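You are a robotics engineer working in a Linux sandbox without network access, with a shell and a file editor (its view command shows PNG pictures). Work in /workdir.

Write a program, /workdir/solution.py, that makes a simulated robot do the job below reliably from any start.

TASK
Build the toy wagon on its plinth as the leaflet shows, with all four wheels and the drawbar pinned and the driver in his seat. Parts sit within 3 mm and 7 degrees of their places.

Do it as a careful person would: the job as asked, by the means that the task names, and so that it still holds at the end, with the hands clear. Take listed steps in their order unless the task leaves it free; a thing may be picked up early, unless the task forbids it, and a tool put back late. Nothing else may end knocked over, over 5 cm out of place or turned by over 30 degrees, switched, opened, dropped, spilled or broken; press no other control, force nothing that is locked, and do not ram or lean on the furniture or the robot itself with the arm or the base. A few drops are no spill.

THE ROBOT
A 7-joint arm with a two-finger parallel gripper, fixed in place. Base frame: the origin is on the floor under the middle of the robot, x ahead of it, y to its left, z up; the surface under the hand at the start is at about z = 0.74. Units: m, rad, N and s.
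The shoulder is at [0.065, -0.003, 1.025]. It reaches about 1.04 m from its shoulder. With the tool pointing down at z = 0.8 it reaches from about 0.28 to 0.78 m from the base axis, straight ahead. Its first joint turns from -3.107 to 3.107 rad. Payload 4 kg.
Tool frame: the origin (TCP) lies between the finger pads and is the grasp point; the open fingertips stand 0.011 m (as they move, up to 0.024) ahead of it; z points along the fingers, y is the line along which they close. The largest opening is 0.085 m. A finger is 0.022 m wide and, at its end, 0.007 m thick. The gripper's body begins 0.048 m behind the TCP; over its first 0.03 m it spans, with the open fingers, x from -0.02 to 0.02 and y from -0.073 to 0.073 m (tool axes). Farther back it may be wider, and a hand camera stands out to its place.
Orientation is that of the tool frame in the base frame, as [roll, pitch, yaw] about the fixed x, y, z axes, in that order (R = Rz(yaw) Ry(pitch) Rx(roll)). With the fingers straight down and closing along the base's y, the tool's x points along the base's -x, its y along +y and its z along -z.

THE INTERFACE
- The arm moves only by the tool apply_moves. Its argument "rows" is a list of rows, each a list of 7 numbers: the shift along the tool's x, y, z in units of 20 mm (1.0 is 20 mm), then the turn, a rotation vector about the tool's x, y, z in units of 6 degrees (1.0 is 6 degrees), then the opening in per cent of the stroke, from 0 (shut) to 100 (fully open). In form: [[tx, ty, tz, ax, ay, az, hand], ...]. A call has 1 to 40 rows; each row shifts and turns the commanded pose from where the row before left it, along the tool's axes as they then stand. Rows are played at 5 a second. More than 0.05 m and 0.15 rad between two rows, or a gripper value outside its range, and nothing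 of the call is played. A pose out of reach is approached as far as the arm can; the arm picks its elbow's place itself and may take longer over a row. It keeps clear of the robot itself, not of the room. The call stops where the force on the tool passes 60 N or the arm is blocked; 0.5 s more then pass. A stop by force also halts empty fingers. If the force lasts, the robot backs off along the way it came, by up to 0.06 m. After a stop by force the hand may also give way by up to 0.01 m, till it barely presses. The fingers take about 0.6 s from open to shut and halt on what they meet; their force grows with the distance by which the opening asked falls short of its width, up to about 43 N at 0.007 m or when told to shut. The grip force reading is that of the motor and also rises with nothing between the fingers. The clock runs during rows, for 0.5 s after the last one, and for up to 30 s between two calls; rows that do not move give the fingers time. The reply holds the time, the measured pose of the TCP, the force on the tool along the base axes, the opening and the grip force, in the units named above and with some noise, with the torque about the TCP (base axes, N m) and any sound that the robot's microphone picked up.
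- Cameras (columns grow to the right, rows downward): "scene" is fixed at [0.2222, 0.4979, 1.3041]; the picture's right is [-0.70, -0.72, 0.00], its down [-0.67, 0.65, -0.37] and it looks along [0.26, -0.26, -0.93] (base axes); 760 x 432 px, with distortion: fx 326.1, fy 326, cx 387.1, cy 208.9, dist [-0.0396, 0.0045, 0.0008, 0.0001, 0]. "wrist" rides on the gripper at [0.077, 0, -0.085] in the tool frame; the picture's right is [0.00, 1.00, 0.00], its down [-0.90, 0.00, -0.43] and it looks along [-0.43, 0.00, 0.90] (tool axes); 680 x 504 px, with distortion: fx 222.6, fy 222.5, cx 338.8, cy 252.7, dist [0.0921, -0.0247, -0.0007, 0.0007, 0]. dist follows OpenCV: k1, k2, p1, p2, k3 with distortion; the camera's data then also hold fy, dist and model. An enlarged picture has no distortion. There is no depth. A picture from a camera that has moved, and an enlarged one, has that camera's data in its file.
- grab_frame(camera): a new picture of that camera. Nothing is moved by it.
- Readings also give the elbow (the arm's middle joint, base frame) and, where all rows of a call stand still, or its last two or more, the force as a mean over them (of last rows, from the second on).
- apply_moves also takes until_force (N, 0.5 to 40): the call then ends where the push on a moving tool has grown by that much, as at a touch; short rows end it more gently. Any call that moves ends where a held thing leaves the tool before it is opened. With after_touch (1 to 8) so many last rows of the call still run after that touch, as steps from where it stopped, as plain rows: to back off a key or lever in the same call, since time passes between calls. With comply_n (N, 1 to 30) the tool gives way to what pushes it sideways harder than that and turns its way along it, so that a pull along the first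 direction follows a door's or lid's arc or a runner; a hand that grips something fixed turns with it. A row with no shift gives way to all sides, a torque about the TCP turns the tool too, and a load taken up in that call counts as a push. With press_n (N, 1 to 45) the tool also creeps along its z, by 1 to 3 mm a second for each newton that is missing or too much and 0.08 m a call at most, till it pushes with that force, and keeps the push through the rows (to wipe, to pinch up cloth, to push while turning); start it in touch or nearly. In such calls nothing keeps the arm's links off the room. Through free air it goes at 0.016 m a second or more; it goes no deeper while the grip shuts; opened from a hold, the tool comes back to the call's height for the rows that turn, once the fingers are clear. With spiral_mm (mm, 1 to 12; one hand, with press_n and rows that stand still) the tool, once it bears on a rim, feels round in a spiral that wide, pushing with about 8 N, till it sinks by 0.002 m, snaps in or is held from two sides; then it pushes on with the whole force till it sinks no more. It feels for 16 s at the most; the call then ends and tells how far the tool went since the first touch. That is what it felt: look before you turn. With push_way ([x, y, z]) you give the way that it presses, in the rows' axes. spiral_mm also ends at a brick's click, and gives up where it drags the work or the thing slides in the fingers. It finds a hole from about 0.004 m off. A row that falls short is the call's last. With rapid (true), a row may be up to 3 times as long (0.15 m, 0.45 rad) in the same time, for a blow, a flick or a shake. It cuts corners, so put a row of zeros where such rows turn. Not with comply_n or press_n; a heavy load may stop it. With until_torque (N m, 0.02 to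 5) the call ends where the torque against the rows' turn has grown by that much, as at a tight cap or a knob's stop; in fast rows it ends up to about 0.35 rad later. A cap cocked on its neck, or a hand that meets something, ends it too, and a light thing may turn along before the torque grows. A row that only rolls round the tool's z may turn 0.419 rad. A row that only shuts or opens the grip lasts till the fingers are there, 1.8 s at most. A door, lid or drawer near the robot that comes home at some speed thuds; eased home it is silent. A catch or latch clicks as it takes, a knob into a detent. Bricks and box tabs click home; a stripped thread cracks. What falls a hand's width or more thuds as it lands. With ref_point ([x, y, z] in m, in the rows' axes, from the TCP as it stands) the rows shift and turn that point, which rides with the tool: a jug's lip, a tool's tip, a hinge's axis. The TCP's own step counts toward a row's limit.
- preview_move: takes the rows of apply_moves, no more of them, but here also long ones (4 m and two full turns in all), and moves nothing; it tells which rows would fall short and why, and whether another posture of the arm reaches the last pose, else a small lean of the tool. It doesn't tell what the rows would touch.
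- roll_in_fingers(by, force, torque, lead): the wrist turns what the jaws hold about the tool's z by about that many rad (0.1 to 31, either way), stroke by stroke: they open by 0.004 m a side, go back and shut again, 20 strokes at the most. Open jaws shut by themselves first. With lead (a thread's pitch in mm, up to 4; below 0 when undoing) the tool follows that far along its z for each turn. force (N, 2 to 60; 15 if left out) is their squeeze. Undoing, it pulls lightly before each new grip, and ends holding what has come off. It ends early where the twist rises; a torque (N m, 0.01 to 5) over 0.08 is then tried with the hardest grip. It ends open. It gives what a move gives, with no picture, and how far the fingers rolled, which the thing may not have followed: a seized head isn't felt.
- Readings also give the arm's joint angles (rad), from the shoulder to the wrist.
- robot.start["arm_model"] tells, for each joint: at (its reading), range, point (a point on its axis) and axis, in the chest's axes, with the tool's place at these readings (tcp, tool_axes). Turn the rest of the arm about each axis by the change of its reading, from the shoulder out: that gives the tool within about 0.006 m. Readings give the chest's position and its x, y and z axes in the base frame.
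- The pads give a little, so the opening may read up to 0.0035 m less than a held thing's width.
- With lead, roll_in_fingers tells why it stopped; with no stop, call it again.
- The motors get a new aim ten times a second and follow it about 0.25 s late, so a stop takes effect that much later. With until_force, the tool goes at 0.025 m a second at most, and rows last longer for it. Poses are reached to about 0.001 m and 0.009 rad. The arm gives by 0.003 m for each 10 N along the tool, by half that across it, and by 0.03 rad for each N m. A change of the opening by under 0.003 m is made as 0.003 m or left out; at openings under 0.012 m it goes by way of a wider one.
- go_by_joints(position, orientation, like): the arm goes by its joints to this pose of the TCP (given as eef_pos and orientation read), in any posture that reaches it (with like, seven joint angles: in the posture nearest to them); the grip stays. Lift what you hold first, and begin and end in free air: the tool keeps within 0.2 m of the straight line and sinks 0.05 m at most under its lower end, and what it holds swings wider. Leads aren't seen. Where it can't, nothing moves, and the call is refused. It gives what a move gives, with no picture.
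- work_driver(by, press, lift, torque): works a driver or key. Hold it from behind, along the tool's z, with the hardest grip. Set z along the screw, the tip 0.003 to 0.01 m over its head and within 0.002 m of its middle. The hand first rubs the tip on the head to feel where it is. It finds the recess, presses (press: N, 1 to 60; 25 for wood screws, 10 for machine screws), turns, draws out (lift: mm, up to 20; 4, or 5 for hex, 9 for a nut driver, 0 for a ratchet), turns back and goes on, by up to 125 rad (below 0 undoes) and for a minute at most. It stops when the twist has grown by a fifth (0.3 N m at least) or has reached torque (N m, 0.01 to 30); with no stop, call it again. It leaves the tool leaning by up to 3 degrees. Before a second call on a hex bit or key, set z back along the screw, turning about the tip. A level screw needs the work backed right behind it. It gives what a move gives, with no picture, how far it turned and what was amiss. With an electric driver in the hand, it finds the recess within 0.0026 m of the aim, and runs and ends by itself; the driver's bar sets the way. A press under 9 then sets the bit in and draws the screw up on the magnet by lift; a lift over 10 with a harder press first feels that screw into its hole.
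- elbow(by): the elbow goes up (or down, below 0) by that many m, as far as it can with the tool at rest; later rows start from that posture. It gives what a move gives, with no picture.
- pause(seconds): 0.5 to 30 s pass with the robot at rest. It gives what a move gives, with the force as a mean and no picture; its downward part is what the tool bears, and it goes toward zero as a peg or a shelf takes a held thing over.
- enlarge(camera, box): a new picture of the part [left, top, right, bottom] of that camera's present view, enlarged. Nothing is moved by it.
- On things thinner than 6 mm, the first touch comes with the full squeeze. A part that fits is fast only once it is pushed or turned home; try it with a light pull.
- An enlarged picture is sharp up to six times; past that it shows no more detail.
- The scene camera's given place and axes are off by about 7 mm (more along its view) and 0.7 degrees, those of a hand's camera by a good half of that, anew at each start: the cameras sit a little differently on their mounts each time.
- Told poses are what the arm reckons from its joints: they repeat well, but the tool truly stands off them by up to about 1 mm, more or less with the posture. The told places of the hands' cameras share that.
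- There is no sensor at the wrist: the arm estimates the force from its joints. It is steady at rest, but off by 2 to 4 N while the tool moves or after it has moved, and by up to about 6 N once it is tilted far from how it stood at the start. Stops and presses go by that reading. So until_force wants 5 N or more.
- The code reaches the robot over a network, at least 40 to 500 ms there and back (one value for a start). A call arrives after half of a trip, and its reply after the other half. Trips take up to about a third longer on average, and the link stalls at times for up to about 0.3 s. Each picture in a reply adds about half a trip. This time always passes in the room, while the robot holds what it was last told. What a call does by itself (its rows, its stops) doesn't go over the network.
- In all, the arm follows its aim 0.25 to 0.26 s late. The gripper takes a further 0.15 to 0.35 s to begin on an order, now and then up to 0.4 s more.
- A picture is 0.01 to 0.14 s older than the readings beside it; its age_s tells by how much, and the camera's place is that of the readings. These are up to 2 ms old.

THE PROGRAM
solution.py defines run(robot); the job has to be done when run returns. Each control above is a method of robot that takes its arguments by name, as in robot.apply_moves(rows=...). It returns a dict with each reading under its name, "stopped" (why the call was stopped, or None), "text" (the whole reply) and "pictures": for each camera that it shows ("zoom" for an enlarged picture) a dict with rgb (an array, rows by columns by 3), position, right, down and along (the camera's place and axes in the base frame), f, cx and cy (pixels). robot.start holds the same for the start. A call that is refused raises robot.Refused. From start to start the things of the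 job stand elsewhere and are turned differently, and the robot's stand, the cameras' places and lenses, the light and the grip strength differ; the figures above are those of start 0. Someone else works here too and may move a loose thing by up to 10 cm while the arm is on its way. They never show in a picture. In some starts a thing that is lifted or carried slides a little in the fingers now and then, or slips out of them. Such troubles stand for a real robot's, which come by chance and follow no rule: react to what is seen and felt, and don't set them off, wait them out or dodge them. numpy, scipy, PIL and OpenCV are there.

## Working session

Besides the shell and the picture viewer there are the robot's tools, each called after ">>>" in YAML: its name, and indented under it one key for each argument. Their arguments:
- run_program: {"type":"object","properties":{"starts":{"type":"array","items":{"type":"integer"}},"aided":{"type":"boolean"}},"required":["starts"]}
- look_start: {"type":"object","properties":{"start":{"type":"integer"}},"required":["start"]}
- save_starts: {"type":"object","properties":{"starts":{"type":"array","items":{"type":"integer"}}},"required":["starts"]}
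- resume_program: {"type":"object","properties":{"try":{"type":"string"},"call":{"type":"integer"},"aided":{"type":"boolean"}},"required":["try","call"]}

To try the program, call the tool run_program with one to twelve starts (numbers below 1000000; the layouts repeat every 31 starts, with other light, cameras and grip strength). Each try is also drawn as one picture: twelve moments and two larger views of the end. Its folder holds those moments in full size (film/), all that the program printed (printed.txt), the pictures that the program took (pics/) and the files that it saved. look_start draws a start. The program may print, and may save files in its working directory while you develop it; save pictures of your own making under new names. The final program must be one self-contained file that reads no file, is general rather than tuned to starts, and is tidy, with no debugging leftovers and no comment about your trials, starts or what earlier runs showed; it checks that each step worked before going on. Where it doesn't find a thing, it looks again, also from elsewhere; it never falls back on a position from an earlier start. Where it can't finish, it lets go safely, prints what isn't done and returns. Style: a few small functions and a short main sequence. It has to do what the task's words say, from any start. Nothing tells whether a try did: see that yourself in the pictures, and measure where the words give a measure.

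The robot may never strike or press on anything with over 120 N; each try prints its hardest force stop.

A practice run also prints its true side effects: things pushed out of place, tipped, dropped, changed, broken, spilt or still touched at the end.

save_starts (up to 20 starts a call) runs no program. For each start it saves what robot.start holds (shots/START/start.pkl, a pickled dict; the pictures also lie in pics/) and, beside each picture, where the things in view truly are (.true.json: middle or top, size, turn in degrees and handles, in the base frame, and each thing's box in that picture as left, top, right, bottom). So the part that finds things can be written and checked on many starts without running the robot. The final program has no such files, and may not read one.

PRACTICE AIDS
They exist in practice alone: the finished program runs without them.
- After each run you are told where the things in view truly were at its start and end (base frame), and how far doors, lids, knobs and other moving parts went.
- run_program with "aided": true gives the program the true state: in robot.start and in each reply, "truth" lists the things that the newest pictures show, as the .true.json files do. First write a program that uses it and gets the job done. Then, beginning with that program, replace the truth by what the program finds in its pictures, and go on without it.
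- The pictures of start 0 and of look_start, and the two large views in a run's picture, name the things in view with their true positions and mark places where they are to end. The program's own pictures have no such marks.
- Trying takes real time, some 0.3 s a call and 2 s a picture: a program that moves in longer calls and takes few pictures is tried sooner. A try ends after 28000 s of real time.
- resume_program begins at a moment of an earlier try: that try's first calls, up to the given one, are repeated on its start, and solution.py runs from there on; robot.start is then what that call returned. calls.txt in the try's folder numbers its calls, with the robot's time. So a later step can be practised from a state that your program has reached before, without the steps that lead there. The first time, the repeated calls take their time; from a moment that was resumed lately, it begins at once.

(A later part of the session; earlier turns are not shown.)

View /workdir/tmp/a.png

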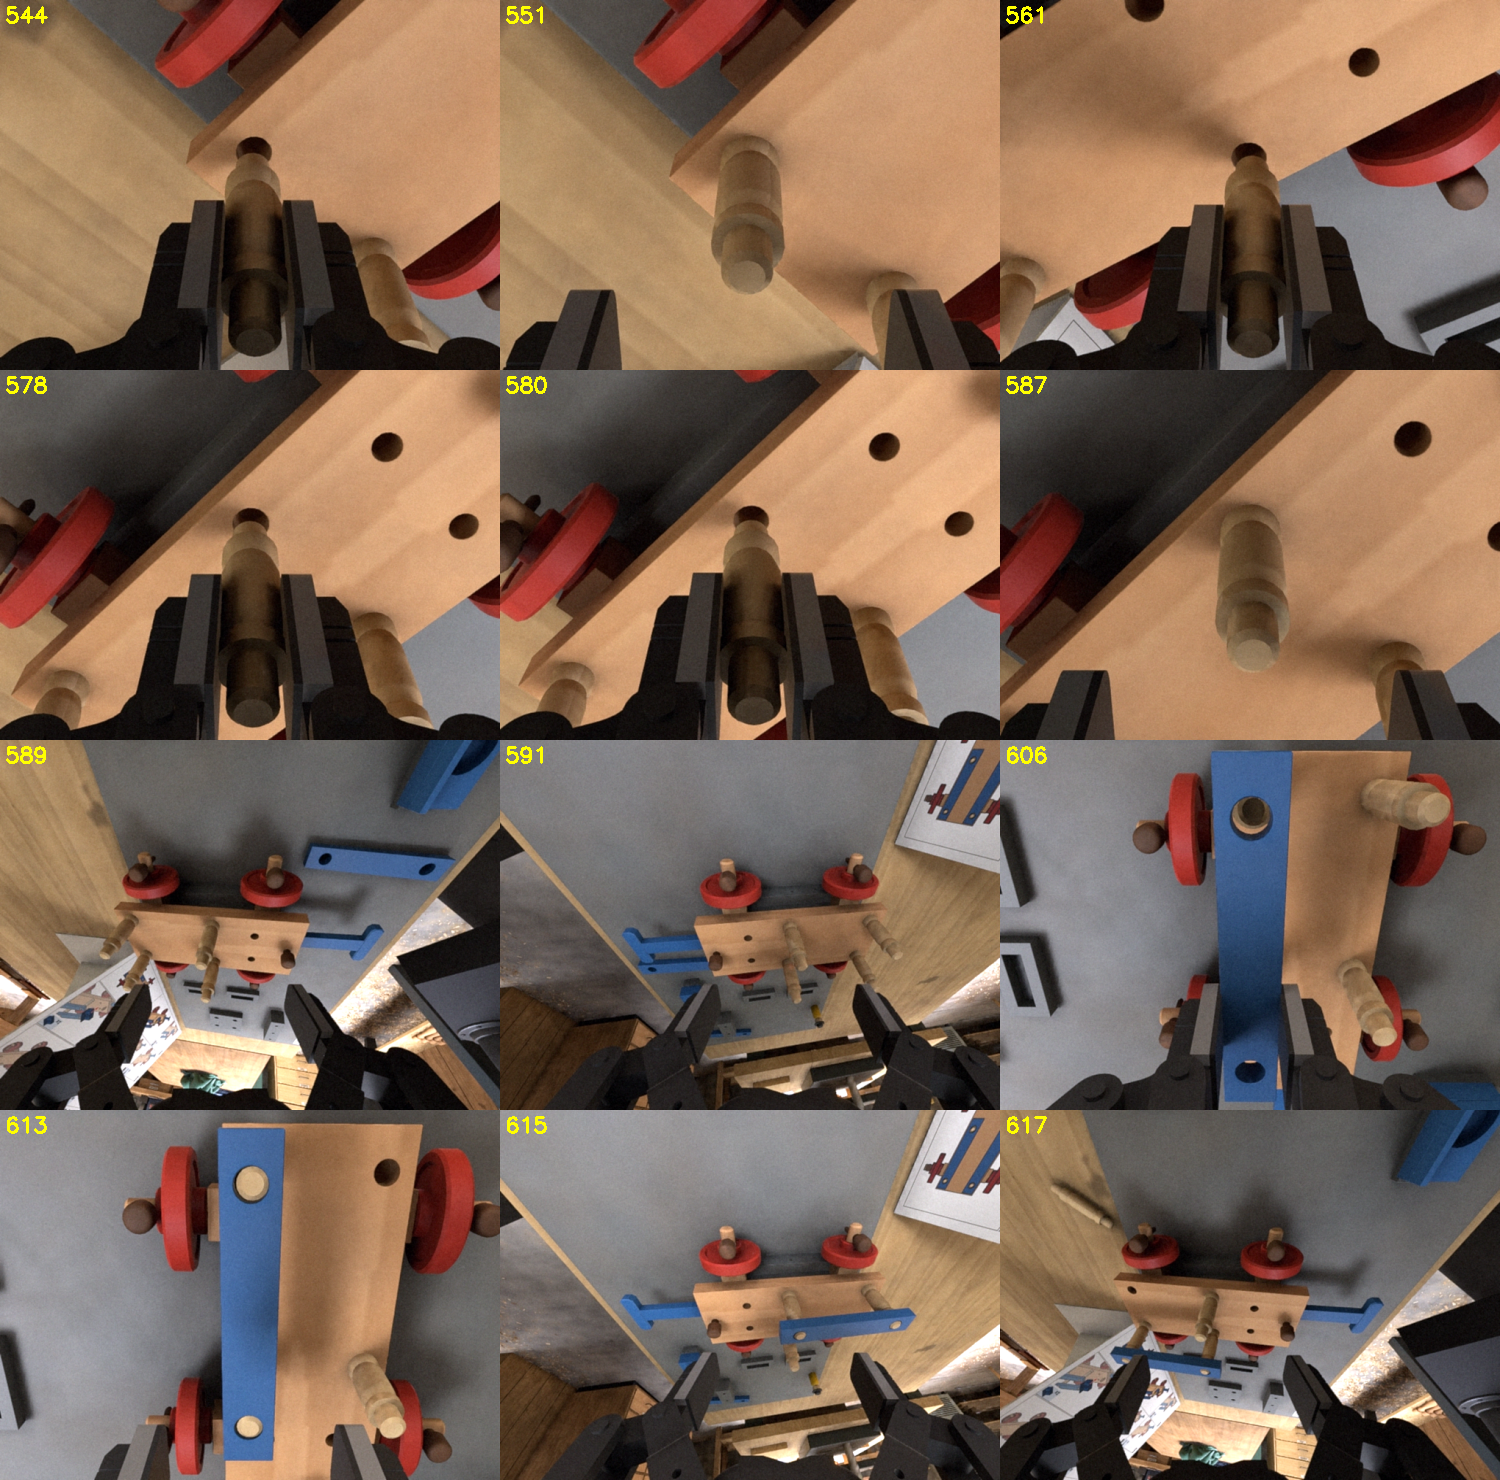

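```bash
cd /workdir && cmp solution.py tmp/solution_clean5.py && cat > solution.py <<'EOF'
def run(robot):
    s = robot.start
    print({k: s.get(k) for k in ("clock", "eef_pos", "orientation", "wrist_force", "opening", "stopped")})
    print(s["text"][:700])
    robot.grab_frame(camera="wrist")
    robot.grab_frame(camera="scene")
    print(robot.pause(seconds=2)["text"][:500])
    robot.grab_frame(camera="wrist")
EOF
grep -n "drop" src/*.py | head -30
```

```text
2:leaflet: 1 chassis 2 wheels 3 4 pins 4 drawbar 5 its pin 6 stakes 7 rails 8 seat (back toward rails) 9 driver
4:stands (-50|40,+-195) 64x32x12; stake block 76x76x20 at(-18,322.5); pin blocks u=-130 top 780 holes v=265,305,345,-265,-305; seat block (-160,-152)
src/25_kit.py:197:    """Where a part sits in a host. out is the shift that just frees it; it may be let go by drop short of its seat.
src/25_kit.py:200:    def __init__(self, kind, host, local, out, drop=0.0, is_tight=False):
src/25_kit.py:201:        self.kind, self.host, self.local, self.drop, self.is_tight = kind, host, local, drop, is_tight
src/40_arm.py:71:        rise, drop = (np.arccos(np.clip((a * a + span ** 2 - b * b) / (2 * a * span), -1, 1))
src/40_arm.py:73:        forearm = ahead * np.cos(drop)[..., None] - np.cross(ahead, side) * np.sin(drop)[..., None]
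src/40_arm.py:78:        lower = [heading(wrist), np.arccos(ahead[..., 2]) - rise, 0 * span, rise + drop]
src/50_bench.py:130:        for kind, top, half, holes, radius, depth, drop in (
src/50_bench.py:135:            self.holders += [Slot(kind, block, frame((*hole, -depth)), Z * depth, drop) for hole in holes]
src/60_plan.py:94:    return Station(arm, slot.kind, shifted(slot.pose, slot.way * slot.drop), slot.way * (slot.depth + 4), slot)
src/70_work.py:229:            seated, hover = self.aim(slot, slot.drop), self.aim(slot, slot.depth + HOVER)
src/70_work.py:246:        self.arm.move(self.aim(slot, slot.drop or (0 if slot.kind is DRAWBAR else -0.8)), 1.5, until_force=force)
src/70_work.py:249:        return slot.offset(self.in_hand())[0] - slot.drop
src/70_work.py:300:        return self.push_in(slot, 1.5 * TOUCH) if 1.5 < short < slot.depth - slot.drop - 4 else short
src/70_work.py:303:        self.travel(shifted(tool, slot.way * (slot.depth + HOVER - slot.drop)), careful=20)
src/70_work.py:308:            if self.seat(slot) < (slot.depth - 5 if slot.is_tight else min((slot.depth - slot.drop) / 2 - 1, 5)):
src/70_work.py:318:        slot.drop /= 2
src/dev_log.py:46:                if S.get('drop') and k == 'apply_moves' and len(kw['rows']) > 4:
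src/dev_log.py:47:                    S['drop'] = False; rows = [list(x) for x in kw['rows'][:rng.integers(4, 15)]]
src/dev_log.py:50:                    r = dict(f(**kw), stopped='stopped at a made drop')
src/dev_log.py:66:        lift(self, out); S['drop'] = rng.random() < DROPS.get(self.held.kind.name, 0)
```

>>> resume_program:
  try: "068_start18625"
  call: 610
  aided: false

```text
start 18625: the program ran to its end; ended at 1479 s after 4 calls; force stops 0; side effects: none; picture: runs/069_start18625/film.png
truly, at the start (base frame, m): wooden linchpin middle [0.266, 0.299, 0.759], turned 120.0 degrees; wooden linchpin middle [0.259, 0.649, 0.759], turned 39.0 degrees; wooden linchpin middle [0.112, 0.461, 0.759], turned 25.0 degrees; wooden linchpin middle [0.602, 0.225, 0.759], turned -40.0 degrees; wooden linchpin middle [0.696, -0.018, 0.759], turned -62.0 degrees; wagon wheel middle [0.319, 0.449, 0.783], turned 41.0 degrees; wagon wheel middle [0.387, 0.508, 0.783], turned 41.0 degrees; wagon wheel middle [0.574, 0.154, 0.783], turned 41.0 degrees; wagon wheel middle [0.642, 0.213, 0.783], turned 41.0 degrees; turned stake middle [0.23, 0.57, 0.789], turned -49.0 degrees; turned stake middle [0.264, 0.599, 0.789], turned -49.0 degrees; turned stake middle [0.259, 0.536, 0.789], turned -49.0 degrees; turned stake middle [0.293, 0.565, 0.789], turned -49.0 degrees; side rail middle [0.418, 0.176, 0.757], turned -53.0 degrees; side rail middle [0.609, -0.028, 0.757], turned -64.0 degrees; drawbar middle [0.348, 0.372, 0.757], turned -16.0 degrees
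truly, at the end (base frame, m): wooden linchpin middle [0.482, 0.434, 0.79], turned -100.0 degrees; wooden linchpin middle [0.489, 0.236, 0.79], turned 105.0 degrees; wooden linchpin middle [0.419, 0.277, 0.812], turned 21.0 degrees; wooden linchpin middle [0.583, 0.317, 0.79], turned -144.0 degrees; wagon wheel middle [0.399, 0.341, 0.787], turned -139.0 degrees; wagon wheel middle [0.493, 0.421, 0.787], turned -139.0 degrees; wagon wheel middle [0.478, 0.249, 0.787], turned 41.0 degrees; wagon wheel middle [0.573, 0.329, 0.787], turned -140.0 degrees; turned stake middle [0.498, 0.308, 0.837], turned -83.0 degrees; turned stake middle [0.461, 0.351, 0.837], turned -83.0 degrees; turned stake middle [0.661, 0.366, 0.748], turned 95.0 degrees; turned stake middle [0.529, 0.41, 0.837], turned -84.0 degrees; side rail middle [0.495, 0.38, 0.864], turned -49.0 degrees; side rail middle [0.609, -0.028, 0.757], turned -64.0 degrees; drawbar middle [0.389, 0.252, 0.792], turned -49.0 degrees; wagon seat middle [0.462, 0.117, 0.776], turned -49.0 degrees
{'clock': 1474.4, 'eef_pos': [0.4794, 0.3677, 0.891], 'orientation': [-3.136, -0.003, 0.719], 'wrist_force': [1.7, 0.6, -1.4], 'opening': 0.0293, 'stopped': None}
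clock: 1474.4
eef_pos: [0.4794, 0.3677, 0.891]
orientation: [-3.136, -0.003, 0.719]
wrist_force: [1.7, 0.6, -1.4]
mean force: [1.59, 0.7, -1.06]
ft_torque: [-0.03, 0.2, -0.06]
opening: 0.0293
gripper_force: 0.1
joint angles: [0.681, 0.719, -0.063, 1.319, 0.042, 1.101, -0.026]
elbow: [0.2779, 0.17, 1.3421]
joints allow a turn about the tool's z of: [3.665, -3.665]
chest position: [0.0, 0.0001, 1.0249]
chest axes: [[1.0, 0.0, 0.0], [0.0, 1.0, 0.0], [0.0, 0.0, 1.0]]
clock: 1478.4
eef_pos: [0.4794, 0.3677, 0.891]
orientation: [-3.136, -0.003, 0.719]
wrist_force: [1.6, 0.5, -1.3]
mean force: [1.62, 0.45, -1.39]
ft_torque: [-0.02, 0.19, -0.06]
opening: 0.0293
gripper_force: 0.0
joint angles: [0.681, 0.719, -0.063, 1.319, 0.042, 1.101, -0.026]
elbow: [0.2779, 0.17, 1.3421]
chest position: [0.0, 0.0001, 1.0249]
chest axes: [[1.0, 0.0, 0.0], [0.0, 1.0, 0.0], [0.0, 0.0, 1.0]]
```

>>> resume_program:
  try: "068_start18625"
  call: 609
  aided: false

```text
start 18625: the program ran to its end; ended at 1478 s after 4 calls; force stops 0; side effects: wagon rail1 is still touched; picture: runs/070_start18625/film.png
truly, at the start (base frame, m): wooden linchpin middle [0.266, 0.299, 0.759], turned 120.0 degrees; wooden linchpin middle [0.259, 0.649, 0.759], turned 39.0 degrees; wooden linchpin middle [0.112, 0.461, 0.759], turned 25.0 degrees; wooden linchpin middle [0.602, 0.225, 0.759], turned -40.0 degrees; wooden linchpin middle [0.696, -0.018, 0.759], turned -62.0 degrees; wagon wheel middle [0.319, 0.449, 0.783], turned 41.0 degrees; wagon wheel middle [0.387, 0.508, 0.783], turned 41.0 degrees; wagon wheel middle [0.574, 0.154, 0.783], turned 41.0 degrees; wagon wheel middle [0.642, 0.213, 0.783], turned 41.0 degrees; turned stake middle [0.23, 0.57, 0.789],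 turned -49.0 degrees; turned stake middle [0.264, 0.599, 0.789], turned -49.0 degrees; turned stake middle [0.259, 0.536, 0.789], turned -49.0 degrees; turned stake middle [0.293, 0.565, 0.789], turned -49.0 degrees; side rail middle [0.418, 0.176, 0.757], turned -53.0 degrees; side rail middle [0.609, -0.028, 0.757], turned -64.0 degrees; drawbar middle [0.348, 0.372, 0.757], turned -16.0 degrees
truly, at the end (base frame, m): wooden linchpin middle [0.482, 0.434, 0.79], turned -100.0 degrees; wooden linchpin middle [0.489, 0.236, 0.79], turned 105.0 degrees; wooden linchpin middle [0.388, 0.353, 0.79], turned -76.0 degrees; wooden linchpin middle [0.419, 0.277, 0.812], turned 21.0 degrees; wooden linchpin middle [0.583, 0.317, 0.79], turned -144.0 degrees; wagon wheel middle [0.399, 0.341, 0.787], turned -139.0 degrees; wagon wheel middle [0.493, 0.421, 0.787], turned -139.0 degrees; wagon wheel middle [0.478, 0.249, 0.787], turned 41.0 degrees; wagon wheel middle [0.573, 0.329, 0.787], turned -140.0 degrees; turned stake middle [0.498, 0.308, 0.837], turned -83.0 degrees; turned stake middle [0.461, 0.351, 0.837], turned -83.0 degrees; turned stake middle [0.661, 0.366, 0.748], turned 95.0 degrees; turned stake middle [0.529, 0.41, 0.837], turned -84.0 degrees; side rail middle [0.495, 0.381, 0.87], turned -49.0 degrees; side rail middle [0.609, -0.028, 0.757], turned -64.0 degrees; drawbar middle [0.389, 0.252, 0.792], turned -49.0 degrees
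{'clock': 1472.9, 'eef_pos': [0.4799, 0.3668, 0.8904], 'orientation': [-3.135, -0.007, 0.714], 'wrist_force': [1.8, 0.9, -0.6], 'opening': 0.0199, 'stopped': None}
clock: 1472.9
eef_pos: [0.4799, 0.3668, 0.8904]
orientation: [-3.135, -0.007, 0.714]
wrist_force: [1.8, 0.9, -0.6]
ft_torque: [0.01, 0.19, 0.0]
opening: 0.0199
gripper_force: 44.5
joint angles: [0.677, 0.716, -0.063, 1.326, 0.038, 1.093, -0.028]
elbow: [0.2791, 0.1691, 1.3419]
joints allow a turn about the tool's z of: [3.665, -3.665]
chest position: [0.0, 0.0001, 1.0249]
chest axes: [[1.0, 0.0, 0.0], [0.0, 1.0, 0.0], [0.0, 0.0, 1.0]]
clock: 1476.9
eef_pos: [0.4798, 0.3668, 0.8906]
orientation: [-3.135, -0.007, 0.714]
wrist_force: [1.8, 0.9, -0.4]
mean force: [1.76, 0.85, -0.41]
ft_torque: [0.01, 0.19, -0.01]
opening: 0.0199
gripper_force: 45.6
joint angles: [0.677, 0.716, -0.063, 1.326, 0.038, 1.093, -0.028]
elbow: [0.278, 0.1691, 1.343]
chest position: [0.0, 0.0001, 1.0249]
chest axes: [[1.0, 0.0, 0.0], [0.0, 1.0, 0.0], [0.0, 0.0, 1.0]]
```

```bash
cd /workdir && cp solution.py tmp/probe.py && cp tmp/solution_clean5.py solution.py && python3 -m py_compile solution.py && grep -n -E "open\(|pickle|truth|DEBUG|imwrite|\.save|np\.load" solution.py; grep -n "print(" solution.py; sed -n 1,25p solution.py; grep -n "#" solution.py | head -60
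```

```text
2126:        print("Setback:", setback)
2145:    print("Not done: " + ", ".join(left) if left else "The wagon is built.")
"""Builds the toy wagon on its plinth, in the order of the leaflet.

Every part is found by fitting its shape to pictures of the hand camera. A planner picks a grip that suits both
where the part lies and where it goes, by way of a holder or a free spot on the board if it has to; a part that
can't be gripped is first pushed or rolled clear. Each part is measured again in the fingers, put in under a force
guard and looked at afterwards: the snug pins are twisted in, and a rail is let go half way down its stakes, to settle
by itself. The main sequence is at the end of the file.

Lengths are in mm, angles in rad unless named otherwise, and poses are 4 x 4 matrices: in the base frame until the
chassis has been measured, in the wagon's frame from then on.
"""
from contextlib import suppress
from copy import copy
from functools import lru_cache
from itertools import chain, islice, product

import cv2
import numpy as np
from scipy.linalg import block_diag
from scipy.spatial import cKDTree
from scipy.spatial.transform import Rotation

X, Y, Z = np.eye(3)
DEG = np.pi / 180

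31:# ---------------------------------------------------------------- geometry
108:# ---------------------------------------------------------------- shapes
122:        self.edges = np.zeros((0, 14))  # point, tangent, the normals of both faces, colour, sort of edge
249:# ---------------------------------------------------------------- the hand
253:PLAY, LEAST_PLAY = 9.0, 5.0  # by how much the fingers stand wider than a part as they come and go
284:# ---------------------------------------------------------------- the kit
286:# The wagon's frame has its origin in the middle of the deck's top, x toward the tail and z up.
505:# ---------------------------------------------------------------- seeing
507:# For each colour, the ranges of its warmth, log(r / b), and its redness, log(r b / g g), once the jig is made neutral.
510:TOE = 20.0  # a colour cast scales the pixel values as if black lay this far below 0
597:    keep &= norm(np.cross(edges[:, 3:6], sight)) > 0.35  # an edge seen end on would count many times over
622:    shade = (colours == BROWN)[:, None] * 150 / (rgb.max(axis=-1) + 5) ** 2  # a dark pin hardly shows its hue
744:# ---------------------------------------------------------------- the arm
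908:# ---------------------------------------------------------------- finding the wagon
978:# ---------------------------------------------------------------- what is where
980:FREE, LEVEL = (6, 6, 6, 12, 12, 12), (5, 5, 0.2, 0.3, 0.3, 10)  # spreads of a part at any pose, and of one at rest
981:SURE = 0.5  # the share of a part's edges that has to be seen
984:STAKE_ENDS = copy(STAKE.shape)  # its long sides alone may be any straight edge
986:COCKED = ((7, 11), (9, 21))  # how far out of its hole a stake may stick, and its lean there in degrees
1197:        gloss = 0.3 * (part.kind is DRIVER)  # the share of a part that may mirror the jig
1314:# ---------------------------------------------------------------- choosing grips
1316:BACK = 50.0  # how far along its own axis the open hand stands off a part before and after a grip
1317:TRANSFER = 9.0  # what it costs to take a part up once more, against the costs of awkward poses and narrow gaps
1632:# ---------------------------------------------------------------- handling
1634:TOUCH = 8.0  # N
1635:HOVER = 7.0  # how far before a slot a part is looked at
1645:        self.misses = []  # where grips and shoves have been tried since a part was last got hold of
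1646:        self.parked = []  # where parts have been left that were taken off the wagon again
```

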